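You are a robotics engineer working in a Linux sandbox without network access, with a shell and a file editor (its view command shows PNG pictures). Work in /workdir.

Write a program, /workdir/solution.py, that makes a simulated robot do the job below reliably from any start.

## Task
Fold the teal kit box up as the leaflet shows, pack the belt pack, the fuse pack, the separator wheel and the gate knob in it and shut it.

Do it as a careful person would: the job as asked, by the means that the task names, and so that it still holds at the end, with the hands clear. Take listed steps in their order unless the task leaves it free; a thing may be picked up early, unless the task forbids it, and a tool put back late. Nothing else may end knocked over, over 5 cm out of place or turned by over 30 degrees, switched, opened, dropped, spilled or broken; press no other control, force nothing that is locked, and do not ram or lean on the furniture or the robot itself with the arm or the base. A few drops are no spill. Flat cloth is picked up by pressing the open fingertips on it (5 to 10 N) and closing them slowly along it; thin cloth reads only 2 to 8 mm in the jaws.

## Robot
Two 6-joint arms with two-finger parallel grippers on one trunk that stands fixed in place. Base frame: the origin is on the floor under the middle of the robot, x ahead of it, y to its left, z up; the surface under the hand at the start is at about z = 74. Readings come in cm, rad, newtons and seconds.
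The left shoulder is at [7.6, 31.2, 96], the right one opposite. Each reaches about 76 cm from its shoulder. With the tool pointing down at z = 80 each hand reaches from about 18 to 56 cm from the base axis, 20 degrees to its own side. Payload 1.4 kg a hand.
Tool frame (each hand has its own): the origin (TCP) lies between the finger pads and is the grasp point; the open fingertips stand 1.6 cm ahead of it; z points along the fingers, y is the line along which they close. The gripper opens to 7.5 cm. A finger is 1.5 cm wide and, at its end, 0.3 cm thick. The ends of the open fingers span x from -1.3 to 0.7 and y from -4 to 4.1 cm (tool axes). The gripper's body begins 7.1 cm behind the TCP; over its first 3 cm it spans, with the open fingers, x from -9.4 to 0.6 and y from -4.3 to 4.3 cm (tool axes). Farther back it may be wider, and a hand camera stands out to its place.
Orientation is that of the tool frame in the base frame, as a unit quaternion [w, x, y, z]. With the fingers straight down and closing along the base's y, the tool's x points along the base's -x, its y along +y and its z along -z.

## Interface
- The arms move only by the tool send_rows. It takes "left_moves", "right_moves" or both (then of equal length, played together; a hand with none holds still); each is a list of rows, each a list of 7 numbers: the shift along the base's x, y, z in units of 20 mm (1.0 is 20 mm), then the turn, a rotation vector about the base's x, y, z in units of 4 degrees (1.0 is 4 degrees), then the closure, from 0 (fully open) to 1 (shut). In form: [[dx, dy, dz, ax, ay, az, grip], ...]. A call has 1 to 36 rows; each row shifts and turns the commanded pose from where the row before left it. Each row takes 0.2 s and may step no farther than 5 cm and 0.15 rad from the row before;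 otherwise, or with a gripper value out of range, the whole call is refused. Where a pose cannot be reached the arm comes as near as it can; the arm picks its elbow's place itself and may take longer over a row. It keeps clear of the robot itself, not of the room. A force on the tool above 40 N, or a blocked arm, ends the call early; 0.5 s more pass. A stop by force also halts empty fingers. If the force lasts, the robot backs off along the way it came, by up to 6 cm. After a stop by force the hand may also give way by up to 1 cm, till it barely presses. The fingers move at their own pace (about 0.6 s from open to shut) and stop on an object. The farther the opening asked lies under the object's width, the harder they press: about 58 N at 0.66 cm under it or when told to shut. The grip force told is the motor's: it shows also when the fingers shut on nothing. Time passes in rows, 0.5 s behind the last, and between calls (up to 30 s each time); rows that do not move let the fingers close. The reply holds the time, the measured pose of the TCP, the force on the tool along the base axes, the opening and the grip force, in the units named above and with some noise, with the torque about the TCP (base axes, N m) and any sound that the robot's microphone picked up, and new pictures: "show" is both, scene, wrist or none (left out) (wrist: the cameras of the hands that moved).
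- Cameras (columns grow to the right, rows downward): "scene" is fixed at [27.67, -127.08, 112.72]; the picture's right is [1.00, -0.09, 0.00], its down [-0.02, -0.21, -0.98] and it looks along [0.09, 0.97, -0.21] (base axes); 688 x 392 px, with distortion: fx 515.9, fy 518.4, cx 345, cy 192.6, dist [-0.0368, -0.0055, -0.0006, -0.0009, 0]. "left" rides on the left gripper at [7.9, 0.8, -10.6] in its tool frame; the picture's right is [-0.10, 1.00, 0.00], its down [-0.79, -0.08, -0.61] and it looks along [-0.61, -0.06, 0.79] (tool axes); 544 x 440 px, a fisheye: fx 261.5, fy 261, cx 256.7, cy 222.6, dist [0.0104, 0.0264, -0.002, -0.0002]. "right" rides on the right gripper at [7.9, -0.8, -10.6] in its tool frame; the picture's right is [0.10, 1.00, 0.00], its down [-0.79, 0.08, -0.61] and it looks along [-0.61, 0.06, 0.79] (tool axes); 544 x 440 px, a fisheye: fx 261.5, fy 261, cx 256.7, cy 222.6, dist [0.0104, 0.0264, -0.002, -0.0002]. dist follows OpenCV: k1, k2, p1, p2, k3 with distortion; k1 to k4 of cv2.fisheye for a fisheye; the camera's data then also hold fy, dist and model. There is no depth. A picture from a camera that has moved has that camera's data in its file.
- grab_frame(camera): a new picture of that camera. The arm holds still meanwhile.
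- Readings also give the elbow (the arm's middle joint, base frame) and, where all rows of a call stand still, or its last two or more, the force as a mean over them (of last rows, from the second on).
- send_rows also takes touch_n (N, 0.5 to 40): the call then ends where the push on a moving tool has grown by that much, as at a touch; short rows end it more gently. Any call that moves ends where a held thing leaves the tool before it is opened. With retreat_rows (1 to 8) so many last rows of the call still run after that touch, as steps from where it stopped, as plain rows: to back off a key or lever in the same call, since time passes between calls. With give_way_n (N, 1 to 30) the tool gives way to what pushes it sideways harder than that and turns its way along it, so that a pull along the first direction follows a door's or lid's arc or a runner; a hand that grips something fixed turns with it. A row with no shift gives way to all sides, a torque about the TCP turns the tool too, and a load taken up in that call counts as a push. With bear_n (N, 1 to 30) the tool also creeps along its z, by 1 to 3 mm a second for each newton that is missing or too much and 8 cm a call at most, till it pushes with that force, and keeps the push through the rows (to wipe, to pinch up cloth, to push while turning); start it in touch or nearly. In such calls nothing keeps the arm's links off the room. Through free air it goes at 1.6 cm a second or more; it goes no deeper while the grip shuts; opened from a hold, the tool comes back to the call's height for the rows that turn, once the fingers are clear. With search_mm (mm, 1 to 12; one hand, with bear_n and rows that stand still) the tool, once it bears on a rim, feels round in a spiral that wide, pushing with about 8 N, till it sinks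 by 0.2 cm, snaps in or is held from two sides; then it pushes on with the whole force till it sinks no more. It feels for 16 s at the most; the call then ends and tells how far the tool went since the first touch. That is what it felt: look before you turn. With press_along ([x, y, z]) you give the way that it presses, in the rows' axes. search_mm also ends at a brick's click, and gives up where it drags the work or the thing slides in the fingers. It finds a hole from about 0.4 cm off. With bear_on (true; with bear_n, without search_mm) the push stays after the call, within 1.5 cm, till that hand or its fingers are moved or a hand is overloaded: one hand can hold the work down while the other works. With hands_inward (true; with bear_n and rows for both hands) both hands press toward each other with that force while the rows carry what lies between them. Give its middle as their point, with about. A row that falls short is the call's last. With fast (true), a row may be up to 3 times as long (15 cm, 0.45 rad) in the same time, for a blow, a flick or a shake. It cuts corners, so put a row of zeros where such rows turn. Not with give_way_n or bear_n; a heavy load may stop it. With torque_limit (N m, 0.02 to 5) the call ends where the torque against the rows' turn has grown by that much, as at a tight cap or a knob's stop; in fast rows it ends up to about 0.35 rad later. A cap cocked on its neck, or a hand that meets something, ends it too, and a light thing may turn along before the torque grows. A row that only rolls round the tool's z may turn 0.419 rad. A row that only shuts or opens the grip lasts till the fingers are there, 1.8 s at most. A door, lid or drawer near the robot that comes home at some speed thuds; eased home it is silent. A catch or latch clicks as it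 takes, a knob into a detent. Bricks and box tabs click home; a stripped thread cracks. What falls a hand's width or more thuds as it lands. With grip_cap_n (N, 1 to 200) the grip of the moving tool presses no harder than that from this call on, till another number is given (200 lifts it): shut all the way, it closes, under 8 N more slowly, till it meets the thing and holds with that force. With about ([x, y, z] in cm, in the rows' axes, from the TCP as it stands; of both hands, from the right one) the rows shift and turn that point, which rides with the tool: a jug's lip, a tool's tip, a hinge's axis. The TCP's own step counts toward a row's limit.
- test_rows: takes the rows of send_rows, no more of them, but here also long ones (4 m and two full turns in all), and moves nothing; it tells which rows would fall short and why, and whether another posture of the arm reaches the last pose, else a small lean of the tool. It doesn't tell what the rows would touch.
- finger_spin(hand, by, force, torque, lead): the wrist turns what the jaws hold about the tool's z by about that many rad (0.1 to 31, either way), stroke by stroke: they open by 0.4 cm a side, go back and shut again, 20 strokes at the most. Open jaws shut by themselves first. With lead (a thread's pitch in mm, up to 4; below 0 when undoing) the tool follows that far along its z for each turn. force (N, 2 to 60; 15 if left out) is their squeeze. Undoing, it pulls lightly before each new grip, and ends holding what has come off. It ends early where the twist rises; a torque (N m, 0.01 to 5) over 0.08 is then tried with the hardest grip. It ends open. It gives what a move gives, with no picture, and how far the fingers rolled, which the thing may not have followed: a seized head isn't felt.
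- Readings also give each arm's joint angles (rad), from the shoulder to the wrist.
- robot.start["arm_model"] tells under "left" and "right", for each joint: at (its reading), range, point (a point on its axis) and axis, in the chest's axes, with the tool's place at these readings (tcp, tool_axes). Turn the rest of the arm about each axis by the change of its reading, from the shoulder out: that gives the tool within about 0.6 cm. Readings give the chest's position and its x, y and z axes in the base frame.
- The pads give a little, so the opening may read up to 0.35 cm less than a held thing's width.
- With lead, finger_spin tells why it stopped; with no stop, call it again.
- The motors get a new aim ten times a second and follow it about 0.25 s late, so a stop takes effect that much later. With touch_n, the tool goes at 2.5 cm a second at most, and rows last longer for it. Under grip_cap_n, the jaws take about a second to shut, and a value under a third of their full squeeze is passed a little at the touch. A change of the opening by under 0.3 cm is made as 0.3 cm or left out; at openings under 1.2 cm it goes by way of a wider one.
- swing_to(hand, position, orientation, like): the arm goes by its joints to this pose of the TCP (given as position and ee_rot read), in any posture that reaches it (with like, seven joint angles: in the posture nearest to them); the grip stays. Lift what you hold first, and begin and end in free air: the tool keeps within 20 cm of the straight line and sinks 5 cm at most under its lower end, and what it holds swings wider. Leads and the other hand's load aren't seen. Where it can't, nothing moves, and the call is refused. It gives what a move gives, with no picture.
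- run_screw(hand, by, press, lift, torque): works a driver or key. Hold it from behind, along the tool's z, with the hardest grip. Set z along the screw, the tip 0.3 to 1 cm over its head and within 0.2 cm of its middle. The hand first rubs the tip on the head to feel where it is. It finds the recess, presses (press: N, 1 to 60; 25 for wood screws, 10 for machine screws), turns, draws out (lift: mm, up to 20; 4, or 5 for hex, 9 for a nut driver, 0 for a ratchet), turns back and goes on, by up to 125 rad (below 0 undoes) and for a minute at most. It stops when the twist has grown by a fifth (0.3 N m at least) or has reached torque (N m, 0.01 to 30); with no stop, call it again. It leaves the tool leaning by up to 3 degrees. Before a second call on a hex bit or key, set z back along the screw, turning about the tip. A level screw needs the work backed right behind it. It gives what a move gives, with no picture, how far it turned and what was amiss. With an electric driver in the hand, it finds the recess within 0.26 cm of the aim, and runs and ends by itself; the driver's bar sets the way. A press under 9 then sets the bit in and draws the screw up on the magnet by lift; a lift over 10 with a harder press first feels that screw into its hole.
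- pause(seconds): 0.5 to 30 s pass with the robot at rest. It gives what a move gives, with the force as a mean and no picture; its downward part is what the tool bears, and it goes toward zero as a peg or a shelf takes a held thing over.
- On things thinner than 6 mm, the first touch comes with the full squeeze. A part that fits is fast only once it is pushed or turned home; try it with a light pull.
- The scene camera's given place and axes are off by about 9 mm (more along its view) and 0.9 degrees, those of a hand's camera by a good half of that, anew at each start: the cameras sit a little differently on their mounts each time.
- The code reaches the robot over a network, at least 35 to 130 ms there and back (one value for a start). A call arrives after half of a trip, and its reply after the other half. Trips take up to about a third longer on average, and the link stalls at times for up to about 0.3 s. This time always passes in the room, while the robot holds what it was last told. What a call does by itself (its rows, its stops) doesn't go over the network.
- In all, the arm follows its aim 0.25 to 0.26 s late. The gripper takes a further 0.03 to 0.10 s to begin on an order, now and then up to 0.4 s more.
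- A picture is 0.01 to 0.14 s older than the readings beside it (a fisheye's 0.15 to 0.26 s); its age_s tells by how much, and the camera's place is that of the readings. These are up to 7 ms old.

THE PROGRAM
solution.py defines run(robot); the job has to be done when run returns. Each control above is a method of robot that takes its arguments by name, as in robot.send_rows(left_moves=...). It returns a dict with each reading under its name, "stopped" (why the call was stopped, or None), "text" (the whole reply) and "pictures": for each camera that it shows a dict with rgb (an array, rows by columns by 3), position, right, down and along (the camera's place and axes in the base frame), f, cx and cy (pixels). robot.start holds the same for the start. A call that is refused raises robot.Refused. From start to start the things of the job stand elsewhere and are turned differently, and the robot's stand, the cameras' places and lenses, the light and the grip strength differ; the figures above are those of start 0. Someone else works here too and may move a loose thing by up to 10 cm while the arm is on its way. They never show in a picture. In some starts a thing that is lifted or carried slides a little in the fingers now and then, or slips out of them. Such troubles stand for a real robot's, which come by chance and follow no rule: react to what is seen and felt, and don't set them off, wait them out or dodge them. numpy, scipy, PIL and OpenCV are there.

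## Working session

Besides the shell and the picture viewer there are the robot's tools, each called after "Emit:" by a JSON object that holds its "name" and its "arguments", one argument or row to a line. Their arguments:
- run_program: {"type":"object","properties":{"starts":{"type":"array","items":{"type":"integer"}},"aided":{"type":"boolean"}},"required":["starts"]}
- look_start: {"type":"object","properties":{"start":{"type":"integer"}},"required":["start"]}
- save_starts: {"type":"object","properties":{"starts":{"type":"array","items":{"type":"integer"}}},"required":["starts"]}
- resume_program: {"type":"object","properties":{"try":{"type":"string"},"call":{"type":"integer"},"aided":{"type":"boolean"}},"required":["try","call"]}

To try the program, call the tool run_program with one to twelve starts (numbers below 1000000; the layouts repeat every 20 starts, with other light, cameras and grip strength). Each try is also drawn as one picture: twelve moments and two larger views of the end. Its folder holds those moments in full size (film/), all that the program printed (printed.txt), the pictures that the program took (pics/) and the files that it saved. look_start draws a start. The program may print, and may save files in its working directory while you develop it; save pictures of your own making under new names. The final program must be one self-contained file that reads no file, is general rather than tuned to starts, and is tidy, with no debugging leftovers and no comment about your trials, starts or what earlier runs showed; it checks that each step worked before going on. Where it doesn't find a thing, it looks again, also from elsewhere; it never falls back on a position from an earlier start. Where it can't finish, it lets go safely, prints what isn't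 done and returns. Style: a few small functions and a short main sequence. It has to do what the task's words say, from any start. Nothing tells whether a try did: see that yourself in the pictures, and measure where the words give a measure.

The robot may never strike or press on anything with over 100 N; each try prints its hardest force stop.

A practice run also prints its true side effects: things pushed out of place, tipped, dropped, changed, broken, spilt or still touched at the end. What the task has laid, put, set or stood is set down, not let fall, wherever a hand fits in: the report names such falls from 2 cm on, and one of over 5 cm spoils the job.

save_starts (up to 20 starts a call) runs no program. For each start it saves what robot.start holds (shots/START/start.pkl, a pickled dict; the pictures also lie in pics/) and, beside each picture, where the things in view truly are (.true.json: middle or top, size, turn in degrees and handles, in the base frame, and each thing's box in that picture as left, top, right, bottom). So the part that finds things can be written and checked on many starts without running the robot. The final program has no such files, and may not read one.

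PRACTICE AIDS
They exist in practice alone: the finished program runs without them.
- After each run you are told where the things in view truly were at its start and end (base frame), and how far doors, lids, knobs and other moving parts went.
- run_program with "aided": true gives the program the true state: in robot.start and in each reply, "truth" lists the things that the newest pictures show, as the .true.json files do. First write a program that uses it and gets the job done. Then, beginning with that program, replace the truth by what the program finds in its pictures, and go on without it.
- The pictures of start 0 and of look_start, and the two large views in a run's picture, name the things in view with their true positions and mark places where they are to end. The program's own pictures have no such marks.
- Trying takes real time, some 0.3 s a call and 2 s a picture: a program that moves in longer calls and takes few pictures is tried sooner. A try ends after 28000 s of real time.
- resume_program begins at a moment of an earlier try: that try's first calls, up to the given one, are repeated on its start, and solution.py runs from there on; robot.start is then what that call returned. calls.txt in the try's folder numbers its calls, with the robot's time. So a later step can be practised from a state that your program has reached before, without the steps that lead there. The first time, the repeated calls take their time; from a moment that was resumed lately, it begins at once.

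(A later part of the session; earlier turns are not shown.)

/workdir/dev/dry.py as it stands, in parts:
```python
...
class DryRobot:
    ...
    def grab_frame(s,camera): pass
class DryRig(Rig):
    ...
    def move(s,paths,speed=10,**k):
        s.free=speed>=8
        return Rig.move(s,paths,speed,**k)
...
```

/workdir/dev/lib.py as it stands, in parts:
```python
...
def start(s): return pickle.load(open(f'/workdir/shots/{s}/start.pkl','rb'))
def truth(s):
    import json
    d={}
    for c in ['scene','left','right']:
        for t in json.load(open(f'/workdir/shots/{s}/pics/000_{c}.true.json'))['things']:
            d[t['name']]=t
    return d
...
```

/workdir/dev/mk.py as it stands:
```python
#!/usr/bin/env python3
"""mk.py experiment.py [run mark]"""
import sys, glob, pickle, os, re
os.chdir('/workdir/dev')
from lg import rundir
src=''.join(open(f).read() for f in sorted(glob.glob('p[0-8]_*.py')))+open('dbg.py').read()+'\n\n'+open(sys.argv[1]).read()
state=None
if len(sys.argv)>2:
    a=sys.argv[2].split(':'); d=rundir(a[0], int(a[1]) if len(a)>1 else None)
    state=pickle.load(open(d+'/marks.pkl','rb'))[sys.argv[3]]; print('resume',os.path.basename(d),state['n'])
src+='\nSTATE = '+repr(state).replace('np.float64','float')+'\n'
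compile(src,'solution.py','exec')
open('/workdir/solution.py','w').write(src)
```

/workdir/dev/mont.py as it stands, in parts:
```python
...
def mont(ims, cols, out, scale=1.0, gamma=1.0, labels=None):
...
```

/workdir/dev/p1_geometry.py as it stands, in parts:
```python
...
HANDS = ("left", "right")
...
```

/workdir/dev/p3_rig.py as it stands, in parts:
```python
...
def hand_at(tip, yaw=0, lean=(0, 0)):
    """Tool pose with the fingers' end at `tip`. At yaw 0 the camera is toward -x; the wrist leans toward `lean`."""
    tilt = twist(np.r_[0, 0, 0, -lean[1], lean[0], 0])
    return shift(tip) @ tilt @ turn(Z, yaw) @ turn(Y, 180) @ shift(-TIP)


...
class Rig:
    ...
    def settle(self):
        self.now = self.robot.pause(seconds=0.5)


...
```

View /workdir/start0/pics/000_scene.png

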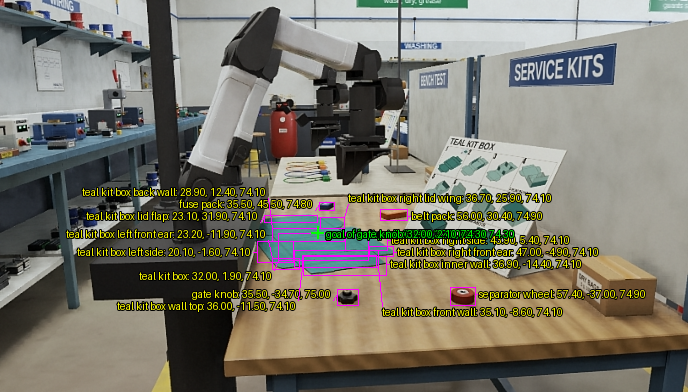

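```bash
cd /workdir/dev; cat t18.py; cat lg.py; cat mont.py; cat film.py; cat pr.sh; python3 - <<'E'
from lib import *
t=truth(0)
for k,v in t.items(): print(k,{a:b for a,b in v.items() if a not in('name','box')})
E
```

```text
from lib import *
import sys,time
def show(B,v,x,sc=2):
    im=cv2.resize(v.picture['rgb'][...,::-1],None,fx=sc,fy=sc,interpolation=cv2.INTER_CUBIC)
    flat,panel,px,nr=B.outline(v,x); off,found,due=find_edges(v,px,nr,3)
    for p,o,f,d in zip(px,off,found,due):
        c=(0,255,0) if f and abs(o)<1.2 else (0,255,255) if f else (0,0,255) if d else (128,128,128)
        cv2.circle(im,tuple(np.int32((p+.5)*sc-.5)),1,c,-1)
    return im
if __name__=="__main__":
    ims=[]
    for n,mk,idx in (36,'ears',-1),(36,'drag',None),(44,'flap',-2),(48,'drag',None):
        B=belief_at(n,mk); L=load(n); V=views_of(L)
        M=pickle.load(open(rundir(n)+'/marks.pkl','rb')); last=max(m['n'] for m in M.values()); n0=last-(len(L)-1)
        v=V[idx] if idx else [v for v in V if v.i+n0<=M[mk]['n']][-1]
        if not idx: v=[v for v in V if v.i+n0<=M[mk]['n']][-3]
        A=M[mk]['angles']
        for k in CREASES:
            if A.get(k,0)>20: B.expect(k,A[k],6)
        t=time.time(); x,cov,m,e=B.fit(v,(9,6,4,3)); t=time.time()-t
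        sd=np.sqrt(np.diag(cov))[CREASE_PART]
        print(n,v.hand,m,e,round(t,2),x[BOX_PART],' '.join('%s %.0f/%.0f~%.1f'%(short(k),A[k],a,s) for (k,a),s in zip(B.angles(x).items(),sd) if A.get(k,0)>20))
        ims.append(show(B,v,x)[:700,100:1000])
    mont(ims,2,'/tmp/a.png',1,0.8,list('0123'))
import pickle, glob, sys
def rundir(n, s=None):
    g = sorted(glob.glob('/workdir/runs/%03d_*' % int(n)))
    return g[0] if s is None else [x for x in g if ('start%d_' % s) in x + '_'][0]
def load(n, s=None):
    return pickle.load(open(rundir(n, s) + '/log.pkl', 'rb'))
import sys, cv2, numpy as np
def mont(ims, cols, out, scale=1.0, gamma=1.0, labels=None):
    ims=[cv2.imread(i) if isinstance(i,str) else i for i in ims]
    H=max(i.shape[0] for i in ims); W=max(i.shape[1] for i in ims)
    o=[]
    for k,i in enumerate(ims):
        c=np.zeros((H,W,3),np.uint8); c[:i.shape[0],:i.shape[1]]=i
        c=(255*(c/255.)**gamma).astype(np.uint8)
        c=cv2.resize(c,None,fx=scale,fy=scale,interpolation=cv2.INTER_CUBIC if scale>1 else cv2.INTER_AREA)
        if labels: cv2.putText(c,str(labels[k]),(4,16),0,0.5,(0,0,0),3); cv2.putText(c,str(labels[k]),(4,16),0,0.5,(0,255,255),1)
        o.append(c)
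    while len(o)%cols: o.append(o[0]*0)
    cv2.imwrite(out,np.vstack([np.hstack(o[r:r+cols]) for r in range(0,len(o),cols)]))
from lib import *
import sys
# film.py run first last [cams]
n,a,b=map(int,sys.argv[1:4]); cams=sys.argv[4].split(',') if len(sys.argv)>4 else ['left','right','scene']
L=load(n, int(os.environ['S']) if 'S' in os.environ else None)
d=rundir(n, int(os.environ['S']) if 'S' in os.environ else None)
M=pickle.load(open(d+'/marks.pkl','rb'))
n0=int(os.environ.get('N0',0))
ims=[];lab=[]
for i,(nm,k,r) in enumerate(L):
    for c,p in r.get('pictures',{}).items():
        if i==0 or not a<=i+n0<=b or c not in cams: continue
        im=p['rgb'][...,::-1]
        if c=='scene': im=cv2.resize(im[120:330,230:490],None,fx=2.09,fy=2.09,interpolation=cv2.INTER_CUBIC)
        ims.append(im); lab.append(f"{i+n0} {c}")
k=len(ims); cols=3 if k<=6 else 4
mont(ims[:12],cols,'/tmp/a.png',1.0 if k<=6 else 0.75,0.8,lab); print(lab)
#!/bin/bash
sed -E 's/(fr|ri|nefrea|in|fabaea|nesi|fafrea|fasi|nebaea)=(88|89|90|91|87) //g' $(ls -d /workdir/runs/$(printf %03d $1)_*${2:+start$2})/printed.txt | cut -c1-260
teal kit box {'centre': [32.0, 1.9, 74.1], 'size': [19.3, 16.3, 0.3], 'yaw': 17.0, 'tilt': 0, 'foot_top_z': [74.0, 74.3]}
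belt pack {'centre': [56.0, 30.4, 74.9], 'size': [7.5, 4.5, 1.8], 'yaw': 25.0, 'tilt': 0, 'foot_top_z': [74.0, 75.8]}
teal kit box inside {'top': [32.0, 2.1, 74.3], 'size': [16.6, 12.6], 'yaw': 17.0}
fuse pack {'centre': [35.5, 45.5, 74.8], 'size': [5.5, 3.5, 1.7], 'yaw': 66.0, 'tilt': 0, 'foot_top_z': [74.0, 75.7]}
separator wheel {'centre': [57.4, -37.0, 74.9], 'size': [4.4, 4.4, 1.8], 'yaw': -140.0, 'tilt': 0, 'foot_top_z': [74.0, 75.8]}
gate knob {'centre': [35.5, -34.7, 75.0], 'size': [4.0, 4.0, 2.0], 'yaw': -30.0, 'tilt': 0, 'foot_top_z': [74.0, 76.0]}
teal kit box inner wall {'centre': [36.9, -14.4, 74.1], 'handles': [[37.4, -16.3, 74.1]], 'moves': 'turns', 'axis': [-0.96, -0.28, 0.0], 'pivot': [36.1, -11.8, 74.1], 'now': -0.0, 'shut_open': [90.0, 0.0]}
teal kit box wall top {'centre': [36.0, -11.5, 74.1], 'moves': 'turns', 'axis': [-0.96, -0.28, 0.0], 'pivot': [35.9, -11.2, 74.1], 'now': -0.0, 'shut_open': [90.0, 0.0]}
teal kit box front wall {'centre': [35.1, -8.6, 74.1], 'moves': 'turns', 'axis': [-0.96, -0.28, 0.0], 'pivot': [34.3, -5.9, 74.1], 'now': -0.0, 'shut_open': [90.0, 0.0]}
teal kit box left front ear {'centre': [23.2, -11.9, 74.1], 'handles': [[24.9, -13.8, 74.1]], 'moves': 'turns', 'axis': [-0.96, -0.28, 0.0], 'pivot': [22.3, -9.1, 74.1], 'now': -0.0, 'shut_open': [90.0, 0.0]}
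teal kit box right front ear {'centre': [47.0, -4.9, 74.1], 'handles': [[47.2, -7.2, 74.1]], 'moves': 'turns', 'axis': [-0.96, -0.28, 0.0], 'pivot': [46.2, -2.0, 74.1], 'now': -0.0, 'shut_open': [90.0, 0.0]}
teal kit box left side {'centre': [20.1, -1.6, 74.1], 'moves': 'turns', 'axis': [-0.28, 0.96, 0.0], 'pivot': [22.8, -0.8, 74.1], 'now': 0.0, 'shut_open': [90.0, 0.0]}
teal kit box right side {'centre': [43.9, 5.4, 74.1], 'moves': 'turns', 'axis': [0.28, -0.96, 0.0], 'pivot': [41.3, 4.6, 74.1], 'now': 0.0, 'shut_open': [90.0, 0.0]}
teal kit box lid flap {'centre': [23.1, 31.9, 74.1], 'handles': [[22.7, 33.4, 74.1]], 'moves': 'turns', 'axis': [0.96, 0.28, 0.0], 'pivot': [23.8, 29.7, 74.1], 'now': 0.0, 'shut_open': [90.0, 0.0]}
teal kit box right lid wing {'centre': [36.7, 25.9, 74.1], 'handles': [[38.1, 27.7, 74.1]], 'moves': 'turns', 'axis': [0.28, -0.96, 0.0], 'pivot': [34.8, 25.0, 74.1], 'now': 0.0, 'shut_open': [90.0, 0.0]}
teal kit box back wall {'centre': [28.9, 12.4, 74.1], 'moves': 'turns', 'axis': [0.96, 0.28, 0.0], 'pivot': [29.7, 9.7, 74.1], 'now': -0.0, 'shut_open': [90.0, 0.0]}
```

```bash
cd /workdir/dev; python3 - <<'E'
from lib import *
names=set()
for s in range(20):
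    t=truth(s); names|=set(t)
    f=lambda k:"(%3.0f,%3.0f,%4.0f)"%(t[k]['centre'][0],t[k]['centre'][1],t[k]['yaw']) if k in t else '      ?       '
    print("s%-2d"%s,'box',f('teal kit box'),'belt',f('belt pack'),'fuse',f('fuse pack'),'wheel',f('separator wheel'),'knob',f('gate knob'), 'L',np.round(start(s)['left_position']),'R',np.round(start(s)['right_position']))
print([n for n in names if not n.startswith('teal')])
ims=[start(s)['pictures']['scene']['rgb'][...,::-1] for s in (2,4,5,10,12,13,14,15,17)]
mont(ims,3,'/tmp/a.png',0.9,1,[2,4,5,10,12,13,14,15,17])
E
ls /workdir/runs | tr '\n' ' '
```

```text
s0  box ( 32,  2,  17) belt ( 56, 30,  25) fuse ( 36, 46,  66) wheel ( 57,-37,-140) knob ( 36,-35, -30) L [32. 53. 95.] R [ 36. -16.  95.]
s1  box ( 37,  0,  12) belt ( 52, 30,  69) fuse ( 40, 43,  15) wheel ( 58,-29,   6) knob ( 45,-30, -50) L [34. 20. 95.] R [ 32. -11.  95.]
s2  box ( 36, -2,  -3) belt ( 42, 39,  58) fuse ( 34, 52,  39) wheel ( 38,-34,  90) knob ( 55,-11, -49) L [37. 23. 95.] R [ 27.  -6. 101.]
s3  box ( 36, -0,  27) belt ( 47, 33, -13) fuse ( 35, 34, 138) wheel ( 46,-26, 168) knob ( 46,-37, -47) L [31. 13. 98.] R [ 30. -15. 102.]
s4  box ( 33,-14, -15) belt ( 60, 22, 111) fuse ( 32, 26, -98) wheel ( 62,-35,  74) knob ( 23,-47, 166) L [27.  3. 95.] R [ 31. -25.  98.]
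s5  box ( 46,-12,  38) belt ( 58, 39,  67) fuse ( 62, 17,  37) wheel ( 62,-45,  90) knob ( 36,-42, -61) L [27.  4. 95.] R [ 33. -21.  95.]
s6  box ( 44,-11, -16) belt ( 50, 37,  18) fuse ( 29, 30,  83) wheel ( 41,-40, 130) knob ( 61,-36,  84) L [31. 12. 95.] R [ 24. -49.  97.]
s7  box ( 34, -3,  13) belt ( 62, 40, -46) fuse ( 42, 32,-117) wheel ( 30,-37,  55) knob ( 46,-40,  88) L [31. 13. 97.] R [ 31. -13.  99.]
s8  box ( 38, -6, -29) belt ( 60, 36, -36) fuse ( 26, 34, -52) wheel ( 55,-34, -30) knob ( 33,-32, 153) L [32. 10. 97.] R [ 30. -15.  99.]
s9  box ( 38,-16, -13) belt ( 49, 35,  18) fuse ( 54, 22, -39) wheel ( 53,-37, 161) knob ( 46,-39,  97) L [32.  9. 95.] R [ 28. -17.  99.]
s10 box ( 48,  1,  16) belt ( 67, 29, 149) fuse ( 45, 40,  40) wheel ( 40,-41, -16) knob ( 46,-30,-157) L [33. 53. 95.] R [ 31. -13.  98.]
s11 box ( 36, -9,  33) belt ( 52, 27, -54) fuse ( 41, 25,-150) wheel ( 52,-46, -73) knob ( 26,-47, 159) L [32.  8. 95.] R [ 29. -27. 100.]
s12 box ( 45, -9, -13) belt ( 60, 34,  98) fuse ( 40, 32, 124) wheel ( 51,-43,-112) knob ( 57,-30, -96) L [27.  6. 98.] R [ 29. -16. 101.]
s13 box ( 46,-13,  -7) belt ( 54, 39, 177) fuse ( 32, 28, -73) wheel ( 66,-24,  10) knob ( 47,-41,-144) L [27.  6. 95.] R [ 34. -20.  95.]
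s14 box ( 37,-19, -12) belt ( 66, 28,-168) fuse ( 42, 20, 172) wheel ( 44,-54,-158) knob ( 52,-41,  -3) L [27.  3. 95.] R [ 35. -34.  95.]
s15 box ( 39, -5,   9) belt ( 62, 26,  84) fuse ( 62, 13, -69) wheel ( 48,-34, -48) knob ( 38,-47,  85) L [ 28.  42. 101.] R [ 30. -16.  97.]
s16 box ( 42, -9, -18) belt ( 38, 38,  15) fuse ( 57, 29, -69) wheel ( 40,-38,-151) knob ( 58,-44,  20) L [28. 44. 99.] R [ 35. -18.  95.]
s17 box ( 36,-16,   5) belt ( 43, 33,  20) fuse ( 66, 20,  78) wheel ( 39,-45,-132) knob ( 47,-42,  64) L [29. 40. 95.] R [ 35. -23.  95.]
s18 box ( 34, -0, -16) belt ( 52, 44,  70) fuse ( 32, 44, -49) wheel ( 44,-38, 119) knob ( 48,-26, 160) L [33. 22. 95.] R [32. -9. 95.]
s19 box ( 38, -8,  26) belt ( 63, 31, 126) fuse ( 40, 32, 153) wheel ( 60,-24,  66) knob ( 28,-31,  90) L [36. 16. 95.] R [ 29. -16. 101.]
['gate knob', 'fuse pack', 'belt pack', 'separator wheel']
002_start2 003_start2 003_start6 004_start2 005_start2 006_start2 007_start2 008_start2 009_start2 010_start2 011_start2 012_start2 013_start2 014_start2 015_start2 016_start2 017_start2 018_start7 019_start7 020_start7 021_start7 022_start7 023_start7 024_start7 025_start7 026_start7 027_start7 028_start7 029_start7 030_start7 031_start7 032_start7 033_start7 034_start7 035_start7 036_start7 037_start7 038_start7 039_start7 040_start7 041_start7 042_start7 043_start7 044_start7 045_start7 046_start7 047_start7 048_start7 049_start7 050_start7 051_start7 052_start7 
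```

View /tmp/a.png

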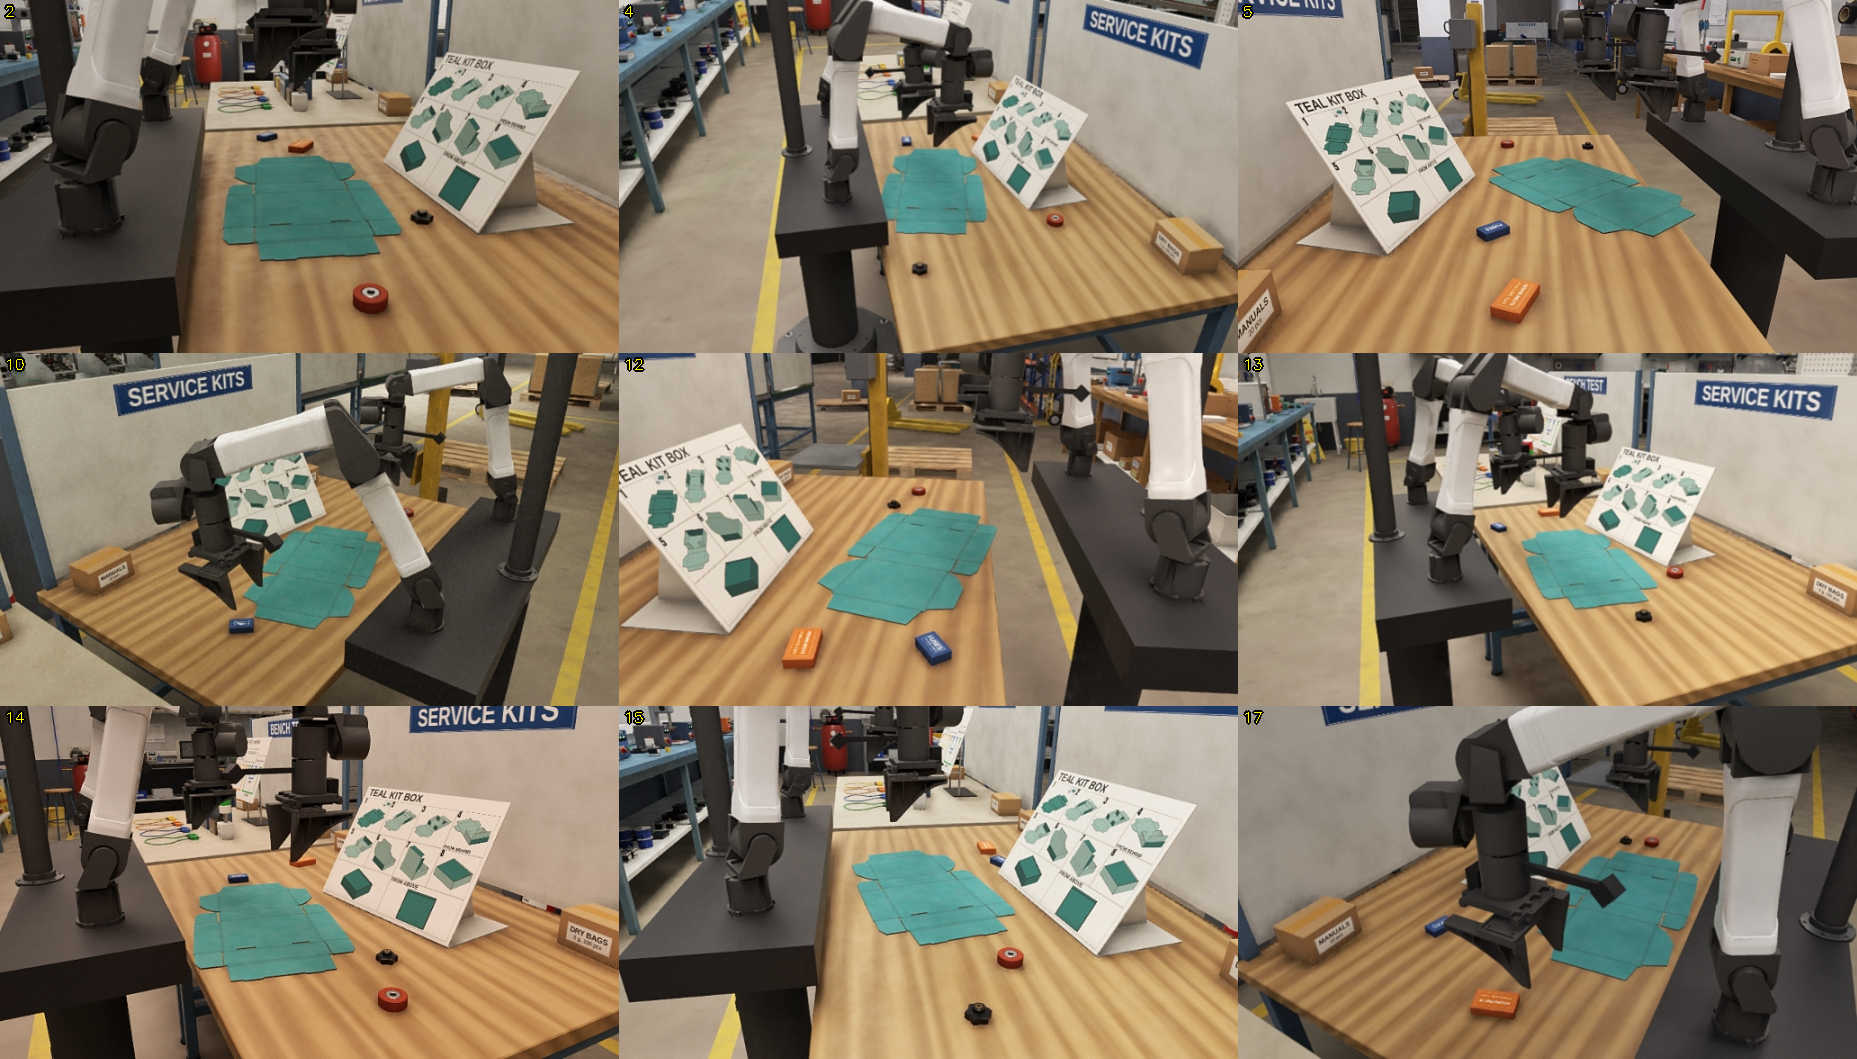

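```bash
cd /workdir/dev; cat > e39.py <<'E'
def main(rig):
    stations = [((33, 36, 96), 0, (8, 0)), ((47, 34, 96), 0, (-22, 0)), ((36, 22, 94), -20, (0, 0)), ((40, 14, 90), -80, (0, 15)),
                ((42, 12, 88), 10, (-15, 20)), ((34, 14, 88), -45, (10, 20))]
    for (x, y, z), yaw, (ahead, out) in stations:
        rig.move({hand: [hand_at((x, s * y - 3, z), s * yaw, (ahead, s * out))] for hand, s in zip(HANDS, (1, -1))}, speed=15)
        rig.settle()
        for hand in HANDS:
            rig.robot.grab_frame(camera=hand)
E
./dry.py e39.py; ./mk.py e39.py
```

```text
start main:5 rows 12 {'lim': (4, 11, 'right', 3)}
calls 6
```

```bash
cd /workdir/dev; sed -i 's/(47, 34, 96), 0, (-22, 0)/(47, 34, 94), 0, (-20, 0)/' e39.py; ./dry.py e39.py; ./mk.py e39.py
```

```text
start main:5 rows 12 {'lim': (4, 11, 'right', 3)}
calls 6
```

Emit:
{"name": "run_program", "arguments": {
  "starts": [2,4,5,10,12,14,15],
  "aided": true
}}

```text
start 2: the program ran to its end; ended at 24 s after 24 calls; force stops 0; side effects: none; picture: runs/053_start2/film.png
truly, at the start (base frame, cm): teal kit box middle [35.8, -1.5, 74.1], turned -3.0 degrees; belt pack middle [41.7, 39.2, 74.9], turned 58.0 degrees; teal kit box inside top [35.8, -1.3, 74.3], turned -3.0 degrees; fuse pack middle [33.6, 51.9, 74.8], turned 39.0 degrees; separator wheel middle [38.2, -34.1, 74.9], turned 90.0 degrees; gate knob middle [55.0, -11.4, 75.0], turned -49.0 degrees; teal kit box lid middle [37.1, 19.8, 74.1], turned to 0.0 degrees (shut 90.0, open 0.0); teal kit box lid flap middle [37.7, 29.7, 74.1], turned to 0.0 degrees (shut 90.0, open 0.0); teal kit box right lid wing middle [48.4, 19.4, 74.1], turned to 0.0 degrees (shut 90.0, open 0.0); teal kit box left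 lid wing middle [25.8, 20.8, 74.1], turned to 0.0 degrees (shut 90.0, open 0.0); teal kit box back wall middle [36.5, 9.4, 74.1], turned to -0.0 degrees (shut 90.0, open 0.0); teal kit box left front ear middle [22.8, -11.5, 74.1], turned to -0.0 degrees (shut 90.0, open 0.0); teal kit box left side middle [23.4, -0.8, 74.1], turned to 0.0 degrees (shut 90.0, open 0.0); teal kit box right back ear middle [48.8, 8.5, 74.1], turned to 0.0 degrees (shut 90.0, open 0.0); teal kit box left back ear middle [24.1, 10.0, 74.1], turned to 0.0 degrees (shut 90.0, open 0.0); teal kit box front wall middle [35.2, -12.4, 74.1], turned to -0.0 degrees (shut 90.0, open 0.0)
truly, at the end (base frame, cm): teal kit box middle [35.8, -1.5, 74.1], turned -3.0 degrees; belt pack middle [41.7, 39.2, 74.9], turned 58.0 degrees; teal kit box inside top [35.8, -1.3, 74.3], turned -3.0 degrees; fuse pack middle [33.6, 51.9, 74.8], turned 39.0 degrees; separator wheel middle [38.2, -34.1, 74.9], turned 90.0 degrees; gate knob middle [55.0, -11.4, 75.0], turned -49.0 degrees; teal kit box inner wall middle [34.8, -18.5, 74.1], turned to -0.0 degrees (shut 90.0, open 0.0); teal kit box back wall middle [36.5, 9.4, 74.1], turned to -0.0 degrees (shut 90.0, open 0.0); teal kit box wall top middle [35.0, -15.5, 74.1], turned to -0.0 degrees (shut 90.0, open 0.0); teal kit box front wall middle [35.2, -12.4, 74.1], turned to -0.0 degrees (shut 90.0, open 0.0); teal kit box lid middle [37.1, 19.8, 74.1], turned to 0.0 degrees (shut 90.0, open 0.0); teal kit box left back ear middle [24.1, 10.0, 74.1], turned to 0.0 degrees (shut 90.0, open 0.0); teal kit box left lid wing middle [25.8, 20.8, 74.1], turned to 0.0 degrees (shut 90.0, open 0.0); teal kit box left front ear middle [22.8, -11.5, 74.1],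 turned to -0.0 degrees (shut 90.0, open 0.0); teal kit box right front ear middle [47.6, -13.0, 74.1], turned to -0.0 degrees (shut 90.0, open 0.0); teal kit box right back ear middle [48.8, 8.5, 74.1], turned to 0.0 degrees (shut 90.0, open 0.0)
truly, parts that move: teal kit box lid turns from 90 (shut) to 0 (open) degrees: 0 at the start, 0 to 0 on the way, 0 at the end; teal kit box lid flap turns from 90 (shut) to 0 (open) degrees: 0 at the start, 0 to 0 on the way, 0 at the end; teal kit box right lid wing turns from 90 (shut) to 0 (open) degrees: 0 at the start, 0 to 0 on the way, 0 at the end; teal kit box left lid wing turns from 90 (shut) to 0 (open) degrees: 0 at the start, 0 to 0 on the way, 0 at the end; teal kit box back wall turns from 90 (shut) to 0 (open) degrees: -0 at the start, -0 to -0 on the way, -0 at the end; teal kit box left front ear turns from 90 (shut) to 0 (open) degrees: -0 at the start, -0 to -0 on the way, -0 at the end; teal kit box left side turns from 90 (shut) to 0 (open) degrees: 0 at the start, 0 to 0 on the way, 0 at the end; teal kit box right back ear turns from 90 (shut) to 0 (open) degrees: 0 at the start, 0 to 0 on the way, 0 at the end

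start 4: the program ran to its end; ended at 22 s after 24 calls; force stops 0; side effects: none; picture: runs/053_start4/film.png
truly, at the start (base frame, cm): teal kit box middle [33.3, -13.9, 74.1], turned -15.0 degrees; belt pack middle [60.4, 22.3, 74.9], turned 111.0 degrees; teal kit box inside top [33.3, -13.8, 74.3], turned -15.0 degrees; fuse pack middle [32.4, 26.3, 74.8], turned -98.0 degrees; separator wheel middle [61.7, -35.4, 74.9], turned 74.0 degrees; gate knob middle [22.6, -47.1, 75.0], turned 166.0 degrees; teal kit box left back ear middle [24.0, -0.4, 74.1], turned to 0.0 degrees (shut 90.0, open 0.0); teal kit box left lid wing middle [27.7, 9.9, 74.1], turned to 0.0 degrees (shut 90.0, open 0.0); teal kit box back wall middle [36.0, -3.4, 74.1], turned to -0.0 degrees (shut 90.0, open 0.0); teal kit box front wall middle [30.5, -24.5, 74.1], turned to -0.0 degrees (shut 90.0, open 0.0); teal kit box wall top middle [29.8, -27.5, 74.1], turned to -0.0 degrees (shut 90.0, open 0.0); teal kit box lid middle [38.6, 6.7, 74.1], turned to 0.0 degrees (shut 90.0, open 0.0); teal kit box inner wall middle [29.0, -30.4, 74.1], turned to -0.0 degrees (shut 90.0, open 0.0); teal kit box left side middle [21.2, -10.8, 74.1], turned to 0.0 degrees (shut 90.0, open 0.0); teal kit box right front ear middle [42.6, -27.5, 74.1], turned to -0.0 degrees (shut 90.0, open 0.0); teal kit box left front ear middle [18.6, -21.2, 74.1], turned to -0.0 degrees (shut 90.0, open 0.0)
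truly, at the end (base frame, cm): teal kit box middle [33.3, -13.9, 74.1], turned -15.0 degrees; belt pack middle [60.4, 22.3, 74.9], turned 111.0 degrees; teal kit box inside top [33.3, -13.8, 74.3], turned -15.0 degrees; fuse pack middle [32.4, 26.3, 74.8], turned -98.0 degrees; separator wheel middle [61.7, -35.4, 74.9], turned 74.0 degrees; gate knob middle [22.6, -47.1, 75.0], turned 166.0 degrees; teal kit box lid middle [38.6, 6.7, 74.1], turned to 0.0 degrees (shut 90.0, open 0.0); teal kit box left lid wing middle [27.7, 9.9, 74.1], turned to 0.0 degrees (shut 90.0, open 0.0); teal kit box lid flap middle [41.1, 16.3, 74.1], turned to 0.0 degrees (shut 90.0, open 0.0); teal kit box front wall middle [30.5, -24.5, 74.1], turned to -0.0 degrees (shut 90.0, open 0.0); teal kit box right side middle [45.3, -17.0, 74.1], turned to 0.0 degrees (shut 90.0, open 0.0); teal kit box wall top middle [29.8, -27.5, 74.1], turned to -0.0 degrees (shut 90.0, open 0.0); teal kit box right front ear middle [42.6, -27.5, 74.1], turned to -0.0 degrees (shut 90.0, open 0.0); teal kit box inner wall middle [29.0, -30.4, 74.1], turned to -0.0 degrees (shut 90.0, open 0.0); teal kit box back wall middle [36.0, -3.4, 74.1], turned to -0.0 degrees (shut 90.0, open 0.0); teal kit box left side middle [21.2, -10.8, 74.1], turned to 0.0 degrees (shut 90.0, open 0.0)
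truly, parts that move: teal kit box left back ear turns from 90 (shut) to 0 (open) degrees: 0 at the start, 0 to 0 on the way, 0 at the end; teal kit box left lid wing turns from 90 (shut) to 0 (open) degrees: 0 at the start, 0 to 0 on the way, 0 at the end; teal kit box back wall turns from 90 (shut) to 0 (open) degrees: -0 at the start, -0 to -0 on the way, -0 at the end; teal kit box front wall turns from 90 (shut) to 0 (open) degrees: -0 at the start, -0 to -0 on the way, -0 at the end; teal kit box wall top turns from 90 (shut) to 0 (open) degrees: -0 at the start, -0 to -0 on the way, -0 at the end; teal kit box lid turns from 90 (shut) to 0 (open) degrees: 0 at the start, 0 to 0 on the way, 0 at the end; teal kit box inner wall turns from 90 (shut) to 0 (open) degrees: -0 at the start, -0 to -0 on the way, -0 at the end; teal kit box left side turns from 90 (shut) to 0 (open) degrees: 0 at the start, 0 to 0 on the way, 0 at the end

start 5: the program ran to its end; ended at 22 s after 24 calls; force stops 0; side effects: none; picture: runs/053_start5/film.png
truly, at the start (base frame, cm): teal kit box middle [46.4, -11.5, 74.1], turned 38.0 degrees; belt pack middle [57.7, 38.9, 74.9], turned 67.0 degrees; teal kit box inside top [46.3, -11.4, 74.3], turned 38.0 degrees; fuse pack middle [62.5, 17.1, 74.8], turned 37.0 degrees; separator wheel middle [62.2, -45.1, 74.9], turned 90.0 degrees; gate knob middle [35.7, -42.0, 75.0], turned -61.0 degrees; teal kit box left lid wing middle [24.2, -1.3, 74.1], turned to 0.0 degrees (shut 90.0, open 0.0); teal kit box left side middle [36.6, -19.1, 74.1], turned to 0.0 degrees (shut 90.0, open 0.0); teal kit box lid middle [33.4, 5.4, 74.1], turned to -0.0 degrees (shut 90.0, open 0.0); teal kit box lid flap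 middle [27.3, 13.2, 74.1], turned to 0.0 degrees (shut 90.0, open 0.0); teal kit box left back ear middle [30.0, -10.6, 74.1], turned to 0.0 degrees (shut 90.0, open 0.0); teal kit box left front ear middle [43.2, -27.6, 74.1], turned to -0.0 degrees (shut 90.0, open 0.0); teal kit box back wall middle [39.7, -2.9, 74.1], turned to -0.0 degrees (shut 90.0, open 0.0); teal kit box right lid wing middle [42.1, 12.5, 74.1], turned to 0.0 degrees (shut 90.0, open 0.0); teal kit box front wall middle [53.1, -20.2, 74.1], turned to -0.0 degrees (shut 90.0, open 0.0); teal kit box wall top middle [55.0, -22.6, 74.1], turned to -0.0 degrees (shut 90.0, open 0.0)
truly, at the end (base frame, cm): teal kit box middle [46.4, -11.5, 74.1], turned 38.0 degrees; belt pack middle [57.7, 38.9, 74.9], turned 67.0 degrees; teal kit box inside top [46.3, -11.4, 74.3], turned 38.0 degrees; fuse pack middle [62.5, 17.1, 74.8], turned 37.0 degrees; separator wheel middle [62.2, -45.1, 74.9], turned 90.0 degrees; gate knob middle [35.7, -42.0, 75.0], turned -61.0 degrees; teal kit box left side middle [36.6, -19.1, 74.1], turned to 0.0 degrees (shut 90.0, open 0.0); teal kit box lid middle [33.4, 5.4, 74.1], turned to -0.0 degrees (shut 90.0, open 0.0); teal kit box lid flap middle [27.3, 13.2, 74.1], turned to 0.0 degrees (shut 90.0, open 0.0); teal kit box right lid wing middle [42.1, 12.5, 74.1], turned to 0.0 degrees (shut 90.0, open 0.0); teal kit box left back ear middle [30.0, -10.6, 74.1], turned to 0.0 degrees (shut 90.0, open 0.0); teal kit box left front ear middle [43.2, -27.6, 74.1], turned to -0.0 degrees (shut 90.0, open 0.0); teal kit box back wall middle [39.7, -2.9, 74.1], turned to -0.0 degrees (shut 90.0, open 0.0); teal kit box left lid wing middle [24.2, -1.3, 74.1], turned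 to 0.0 degrees (shut 90.0, open 0.0); teal kit box right back ear middle [49.7, 4.6, 74.1], turned to 0.0 degrees (shut 90.0, open 0.0); teal kit box front wall middle [53.1, -20.2, 74.1], turned to -0.0 degrees (shut 90.0, open 0.0)
truly, parts that move: teal kit box left lid wing turns from 90 (shut) to 0 (open) degrees: 0 at the start, 0 to 0 on the way, 0 at the end; teal kit box left side turns from 90 (shut) to 0 (open) degrees: 0 at the start, 0 to 0 on the way, 0 at the end; teal kit box lid turns from 90 (shut) to 0 (open) degrees: -0 at the start, -0 to -0 on the way, -0 at the end; teal kit box lid flap turns from 90 (shut) to 0 (open) degrees: 0 at the start, 0 to 0 on the way, 0 at the end; teal kit box left back ear turns from 90 (shut) to 0 (open) degrees: 0 at the start, 0 to 0 on the way, 0 at the end; teal kit box left front ear turns from 90 (shut) to 0 (open) degrees: -0 at the start, -0 to -0 on the way, -0 at the end; teal kit box back wall turns from 90 (shut) to 0 (open) degrees: -0 at the start, -0 to -0 on the way, -0 at the end; teal kit box right lid wing turns from 90 (shut) to 0 (open) degrees: 0 at the start, 0 to 0 on the way, 0 at the end

start 10: the program ran to its end; ended at 23 s after 24 calls; force stops 0; side effects: none; picture: runs/053_start10/film.png
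truly, at the start (base frame, cm): teal kit box middle [47.8, 1.0, 74.1], turned 16.0 degrees; belt pack middle [67.3, 29.4, 74.9], turned 149.0 degrees; teal kit box inside top [47.8, 1.1, 74.3], turned 16.0 degrees; fuse pack middle [45.1, 40.4, 74.8], turned 40.0 degrees; separator wheel middle [40.0, -41.3, 74.9], turned -16.0 degrees; gate knob middle [46.2, -29.6, 75.0], turned -157.0 degrees; teal kit box left front ear middle [38.9, -12.8, 74.1], turned to -0.0 degrees (shut 90.0, open 0.0); teal kit box left side middle [35.9, -2.5, 74.1], turned to 0.0 degrees (shut 90.0, open 0.0); teal kit box lid flap middle [39.1, 31.0, 74.1], turned to 0.0 degrees (shut 90.0, open 0.0); teal kit box front wall middle [50.9, -9.5, 74.1], turned to -0.0 degrees (shut 90.0, open 0.0); teal kit box left back ear middle [32.9, 7.9, 74.1], turned to 0.0 degrees (shut 90.0, open 0.0); teal kit box wall top middle [51.8, -12.5, 74.1], turned to -0.0 degrees (shut 90.0, open 0.0); teal kit box inner wall middle [52.6, -15.4, 74.1], turned to -0.0 degrees (shut 90.0, open 0.0); teal kit box lid middle [41.9, 21.5, 74.1], turned to 0.0 degrees (shut 90.0, open 0.0); teal kit box back wall middle [44.8, 11.5, 74.1], turned to -0.0 degrees (shut 90.0, open 0.0); teal kit box left lid wing middle [30.9, 18.6, 74.1], turned to 0.0 degrees (shut 90.0, open 0.0)
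truly, at the end (base frame, cm): teal kit box middle [47.8, 1.0, 74.1], turned 16.0 degrees; belt pack middle [67.3, 29.4, 74.9], turned 149.0 degrees; teal kit box inside top [47.8, 1.1, 74.3], turned 16.0 degrees; fuse pack middle [45.1, 40.4, 74.8], turned 40.0 degrees; gate knob middle [46.2, -29.6, 75.0], turned -157.0 degrees; teal kit box left back ear middle [32.9, 7.9, 74.1], turned to 0.0 degrees (shut 90.0, open 0.0); teal kit box left front ear middle [38.9, -12.8, 74.1], turned to -0.0 degrees (shut 90.0, open 0.0); teal kit box left lid wing middle [30.9, 18.6, 74.1], turned to 0.0 degrees (shut 90.0, open 0.0); teal kit box back wall middle [44.8, 11.5, 74.1], turned to -0.0 degrees (shut 90.0, open 0.0); teal kit box lid middle [41.9, 21.5, 74.1], turned to 0.0 degrees (shut 90.0, open 0.0); teal kit box left side middle [35.9, -2.5, 74.1], turned to 0.0 degrees (shut 90.0, open 0.0); teal kit box wall top middle [51.8, -12.5, 74.1], turned to -0.0 degrees (shut 90.0, open 0.0); teal kit box front wall middle [50.9, -9.5, 74.1], turned to -0.0 degrees (shut 90.0, open 0.0); teal kit box inner wall middle [52.6, -15.4, 74.1], turned to -0.0 degrees (shut 90.0, open 0.0); teal kit box lid flap middle [39.1, 31.0, 74.1], turned to 0.0 degrees (shut 90.0, open 0.0); teal kit box right lid wing middle [52.7, 25.0, 74.1], turned to 0.0 degrees (shut 90.0, open 0.0)
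truly, parts that move: teal kit box left front ear turns from 90 (shut) to 0 (open) degrees: -0 at the start, -0 to -0 on the way, -0 at the end; teal kit box left side turns from 90 (shut) to 0 (open) degrees: 0 at the start, 0 to 0 on the way, 0 at the end; teal kit box lid flap turns from 90 (shut) to 0 (open) degrees: 0 at the start, 0 to 0 on the way, 0 at the end; teal kit box front wall turns from 90 (shut) to 0 (open) degrees: -0 at the start, -0 to -0 on the way, -0 at the end; teal kit box left back ear turns from 90 (shut) to 0 (open) degrees: 0 at the start, 0 to 0 on the way, 0 at the end; teal kit box wall top turns from 90 (shut) to 0 (open) degrees: -0 at the start, -0 to -0 on the way, -0 at the end; teal kit box inner wall turns from 90 (shut) to 0 (open) degrees: -0 at the start, -0 to -0 on the way, -0 at the end; teal kit box lid turns from 90 (shut) to 0 (open) degrees: 0 at the start, 0 to 0 on the way, 0 at the end

start 12: the program ran to its end; ended at 21 s after 24 calls; force stops 0; side effects: none; picture: runs/053_start12/film.png
truly, at the start (base frame, cm): teal kit box middle [45.2, -8.7, 74.1], turned -13.0 degrees; belt pack middle [60.1, 34.1, 74.9], turned 98.0 degrees; teal kit box inside top [45.2, -8.5, 74.3], turned -13.0 degrees; fuse pack middle [40.5, 32.1, 74.8], turned 124.0 degrees; separator wheel middle [51.0, -43.0, 74.9], turned -112.0 degrees; gate knob middle [56.8, -30.3, 75.0], turned -96.0 degrees; teal kit box left back ear middle [35.6, 4.6, 74.1], turned to 0.0 degrees (shut 90.0, open 0.0); teal kit box left front ear middle [30.7, -16.3, 74.1], turned to -0.0 degrees (shut 90.0, open 0.0); teal kit box left side middle [33.1, -5.8, 74.1], turned to 0.0 degrees (shut 90.0, open 0.0); teal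 kit box left lid wing middle [39.2, 15.0, 74.1], turned to 0.0 degrees (shut 90.0, open 0.0); teal kit box front wall middle [42.7, -19.3, 74.1], turned to -0.0 degrees (shut 90.0, open 0.0); teal kit box wall top middle [42.0, -22.3, 74.1], turned to -0.0 degrees (shut 90.0, open 0.0); teal kit box inner wall middle [41.3, -25.3, 74.1], turned to -0.0 degrees (shut 90.0, open 0.0); teal kit box back wall middle [47.7, 1.9, 74.1], turned to -0.0 degrees (shut 90.0, open 0.0); teal kit box lid middle [50.1, 12.1, 74.1], turned to 0.0 degrees (shut 90.0, open 0.0); teal kit box right front ear middle [54.8, -22.0, 74.1], turned to -0.0 degrees (shut 90.0, open 0.0)
truly, at the end (base frame, cm): teal kit box middle [45.2, -8.7, 74.1], turned -13.0 degrees; belt pack middle [60.1, 34.1, 74.9], turned 98.0 degrees; teal kit box inside top [45.2, -8.5, 74.3], turned -13.0 degrees; fuse pack middle [40.5, 32.1, 74.8], turned 124.0 degrees; separator wheel middle [51.0, -43.0, 74.9], turned -112.0 degrees; gate knob middle [56.8, -30.3, 75.0], turned -96.0 degrees; teal kit box left front ear middle [30.7, -16.3, 74.1], turned to -0.0 degrees (shut 90.0, open 0.0); teal kit box left lid wing middle [39.2, 15.0, 74.1], turned to 0.0 degrees (shut 90.0, open 0.0); teal kit box left back ear middle [35.6, 4.6, 74.1], turned to 0.0 degrees (shut 90.0, open 0.0); teal kit box front wall middle [42.7, -19.3, 74.1], turned to -0.0 degrees (shut 90.0, open 0.0); teal kit box wall top middle [42.0, -22.3, 74.1], turned to -0.0 degrees (shut 90.0, open 0.0); teal kit box inner wall middle [41.3, -25.3, 74.1], turned to -0.0 degrees (shut 90.0, open 0.0); teal kit box left side middle [33.1, -5.8, 74.1], turned to 0.0 degrees (shut 90.0, open 0.0); teal kit box lid middle [50.1, 12.1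, 74.1], turned to 0.0 degrees (shut 90.0, open 0.0); teal kit box back wall middle [47.7, 1.9, 74.1], turned to -0.0 degrees (shut 90.0, open 0.0); teal kit box right front ear middle [54.8, -22.0, 74.1], turned to -0.0 degrees (shut 90.0, open 0.0)
truly, parts that move: teal kit box left back ear turns from 90 (shut) to 0 (open) degrees: 0 at the start, 0 to 0 on the way, 0 at the end; teal kit box left front ear turns from 90 (shut) to 0 (open) degrees: -0 at the start, -0 to -0 on the way, -0 at the end; teal kit box left side turns from 90 (shut) to 0 (open) degrees: 0 at the start, 0 to 0 on the way, 0 at the end; teal kit box left lid wing turns from 90 (shut) to 0 (open) degrees: 0 at the start, 0 to 0 on the way, 0 at the end; teal kit box front wall turns from 90 (shut) to 0 (open) degrees: -0 at the start, -0 to -0 on the way, -0 at the end; teal kit box wall top turns from 90 (shut) to 0 (open) degrees: -0 at the start, -0 to -0 on the way, -0 at the end; teal kit box inner wall turns from 90 (shut) to 0 (open) degrees: -0 at the start, -0 to -0 on the way, -0 at the end; teal kit box back wall turns from 90 (shut) to 0 (open) degrees: -0 at the start, -0 to -0 on the way, -0 at the end

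start 14: the program ran to its end; ended at 21 s after 24 calls; force stops 0; side effects: none; picture: runs/053_start14/film.png
truly, at the start (base frame, cm): teal kit box middle [37.0, -19.0, 74.1], turned -12.0 degrees; belt pack middle [66.3, 28.4, 74.9], turned -168.0 degrees; teal kit box inside top [37.1, -18.8, 74.3], turned -12.0 degrees; fuse pack middle [42.2, 19.5, 74.8], turned 172.0 degrees; separator wheel middle [44.0, -53.6, 74.9], turned -158.0 degrees; gate knob middle [51.5, -41.0, 75.0], turned -3.0 degrees; teal kit box left lid wing middle [30.5, 4.6, 74.1], turned to 0.0 degrees (shut 90.0, open 0.0); teal kit box wall top middle [34.1, -32.7, 74.1], turned to -0.0 degrees (shut 90.0, open 0.0); teal kit box inner wall middle [33.5, -35.7, 74.1], turned to -0.0 degrees (shut 90.0, open 0.0); teal kit box front wall middle [34.8, -29.7, 74.1], turned to -0.0 degrees (shut 90.0, open 0.0); teal kit box left back ear middle [27.2, -5.9, 74.1], turned to 0.0 degrees (shut 90.0, open 0.0); teal kit box right front ear middle [46.9, -32.1, 74.1], turned to -0.0 degrees (shut 90.0, open 0.0); teal kit box lid middle [41.5, 1.9, 74.1], turned to 0.0 degrees (shut 90.0, open 0.0); teal kit box left front ear middle [22.7, -26.9, 74.1], turned to -0.0 degrees (shut 90.0, open 0.0); teal kit box back wall middle [39.3, -8.3, 74.1], turned to -0.0 degrees (shut 90.0, open 0.0); teal kit box lid flap middle [43.6, 11.6, 74.1], turned to 0.0 degrees (shut 90.0, open 0.0)
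truly, at the end (base frame, cm): teal kit box middle [37.0, -19.0, 74.1], turned -12.0 degrees; belt pack middle [66.3, 28.4, 74.9], turned -168.0 degrees; teal kit box inside top [37.1, -18.8, 74.3], turned -12.0 degrees; fuse pack middle [42.2, 19.5, 74.8], turned 172.0 degrees; separator wheel middle [44.0, -53.6, 74.9], turned -158.0 degrees; gate knob middle [51.5, -41.0, 75.0], turned -3.0 degrees; teal kit box left lid wing middle [30.5, 4.6, 74.1], turned to 0.0 degrees (shut 90.0, open 0.0); teal kit box lid flap middle [43.6, 11.6, 74.1], turned to 0.0 degrees (shut 90.0, open 0.0); teal kit box left side middle [24.9, -16.4, 74.1], turned to 0.0 degrees (shut 90.0, open 0.0); teal kit box back wall middle [39.3, -8.3, 74.1], turned to -0.0 degrees (shut 90.0, open 0.0); teal kit box lid middle [41.5, 1.9, 74.1], turned to 0.0 degrees (shut 90.0, open 0.0); teal kit box front wall middle [34.8, -29.7, 74.1], turned to -0.0 degrees (shut 90.0, open 0.0); teal kit box left back ear middle [27.2, -5.9, 74.1], turned to 0.0 degrees (shut 90.0, open 0.0); teal kit box right side middle [49.2, -21.6, 74.1], turned to 0.0 degrees (shut 90.0, open 0.0); teal kit box wall top middle [34.1, -32.7, 74.1], turned to -0.0 degrees (shut 90.0, open 0.0); teal kit box left front ear middle [22.7, -26.9, 74.1], turned to -0.0 degrees (shut 90.0, open 0.0)
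truly, parts that move: teal kit box left lid wing turns from 90 (shut) to 0 (open) degrees: 0 at the start, 0 to 0 on the way, 0 at the end; teal kit box wall top turns from 90 (shut) to 0 (open) degrees: -0 at the start, -0 to -0 on the way, -0 at the end; teal kit box inner wall turns from 90 (shut) to 0 (open) degrees: -0 at the start, -0 to -0 on the way, -0 at the end; teal kit box front wall turns from 90 (shut) to 0 (open) degrees: -0 at the start, -0 to -0 on the way, -0 at the end; teal kit box left back ear turns from 90 (shut) to 0 (open) degrees: 0 at the start, 0 to 0 on the way, 0 at the end; teal kit box right front ear turns from 90 (shut) to 0 (open) degrees: -0 at the start, -0 to -0 on the way, -0 at the end; teal kit box lid turns from 90 (shut) to 0 (open) degrees: 0 at the start, 0 to 0 on the way, 0 at the end; teal kit box left front ear turns from 90 (shut) to 0 (open) degrees: -0 at the start, -0 to -0 on the way, -0 at the end

start 15: the program ran to its end; ended at 21 s after 24 calls; force stops 0; side effects: none; picture: runs/053_start15/film.png
truly, at the start (base frame, cm): teal kit box middle [39.1, -5.3, 74.1], turned 9.0 degrees; belt pack middle [62.1, 26.2, 74.9], turned 84.0 degrees; teal kit box inside top [39.1, -5.2, 74.3], turned 9.0 degrees; fuse pack middle [62.2, 13.4, 74.8], turned -69.0 degrees; separator wheel middle [47.6, -34.2, 74.9], turned -48.0 degrees; gate knob middle [38.2, -47.0, 75.0], turned 85.0 degrees; teal kit box left front ear middle [28.5, -17.9, 74.1], turned to -0.0 degrees (shut 90.0, open 0.0); teal kit box left side middle [26.9, -7.2, 74.1], turned to 0.0 degrees (shut 90.0, open 0.0); teal kit box front wall middle [40.8, -16.1, 74.1], turned to -0.0 degrees (shut 90.0, open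 0.0); teal kit box wall top middle [41.3, -19.2, 74.1], turned to -0.0 degrees (shut 90.0, open 0.0); teal kit box inner wall middle [41.7, -22.2, 74.1], turned to -0.0 degrees (shut 90.0, open 0.0); teal kit box left back ear middle [25.3, 3.4, 74.1], turned to 0.0 degrees (shut 90.0, open 0.0); teal kit box lid flap middle [34.4, 25.6, 74.1], turned to 0.0 degrees (shut 90.0, open 0.0); teal kit box back wall middle [37.5, 5.5, 74.1], turned to -0.0 degrees (shut 90.0, open 0.0); teal kit box right front ear middle [53.0, -14.1, 74.1], turned to -0.0 degrees (shut 90.0, open 0.0); teal kit box right side middle [51.4, -3.5, 74.1], turned to 0.0 degrees (shut 90.0, open 0.0)
truly, at the end (base frame, cm): teal kit box middle [39.1, -5.3, 74.1], turned 9.0 degrees; belt pack middle [62.1, 26.2, 74.9], turned 84.0 degrees; teal kit box inside top [39.1, -5.2, 74.3], turned 9.0 degrees; fuse pack middle [62.2, 13.4, 74.8], turned -69.0 degrees; separator wheel middle [47.6, -34.2, 74.9], turned -48.0 degrees; gate knob middle [38.2, -47.0, 75.0], turned 85.0 degrees; teal kit box lid middle [35.9, 15.7, 74.1], turned to 0.0 degrees (shut 90.0, open 0.0); teal kit box left front ear middle [28.5, -17.9, 74.1], turned to -0.0 degrees (shut 90.0, open 0.0); teal kit box back wall middle [37.5, 5.5, 74.1], turned to -0.0 degrees (shut 90.0, open 0.0); teal kit box front wall middle [40.8, -16.1, 74.1], turned to -0.0 degrees (shut 90.0, open 0.0); teal kit box wall top middle [41.3, -19.2, 74.1], turned to -0.0 degrees (shut 90.0, open 0.0); teal kit box inner wall middle [41.7, -22.2, 74.1], turned to -0.0 degrees (shut 90.0, open 0.0); teal kit box left lid wing middle [24.7, 14.4, 74.1], turned to 0.0 degrees (shut 90.0, open 0.0); teal kit box left back ear middle [25.3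, 3.4, 74.1], turned to 0.0 degrees (shut 90.0, open 0.0); teal kit box left side middle [26.9, -7.2, 74.1], turned to 0.0 degrees (shut 90.0, open 0.0); teal kit box right lid wing middle [47.1, 17.8, 74.1], turned to 0.0 degrees (shut 90.0, open 0.0)
truly, parts that move: teal kit box left front ear turns from 90 (shut) to 0 (open) degrees: -0 at the start, -0 to -0 on the way, -0 at the end; teal kit box left side turns from 90 (shut) to 0 (open) degrees: 0 at the start, 0 to 0 on the way, 0 at the end; teal kit box front wall turns from 90 (shut) to 0 (open) degrees: -0 at the start, -0 to -0 on the way, -0 at the end; teal kit box wall top turns from 90 (shut) to 0 (open) degrees: -0 at the start, -0 to -0 on the way, -0 at the end; teal kit box inner wall turns from 90 (shut) to 0 (open) degrees: -0 at the start, -0 to -0 on the way, -0 at the end; teal kit box left back ear turns from 90 (shut) to 0 (open) degrees: 0 at the start, 0 to 0 on the way, 0 at the end; teal kit box lid flap turns from 90 (shut) to 0 (open) degrees: 0 at the start, 0 to 0 on the way, 0 at the end; teal kit box back wall turns from 90 (shut) to 0 (open) degrees: -0 at the start, -0 to -0 on the way, -0 at the end
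```

```bash
ls /workdir/runs | tail -8
```

```text
052_start7
053_start10
053_start12
053_start14
053_start15
053_start2
053_start4
053_start5
```

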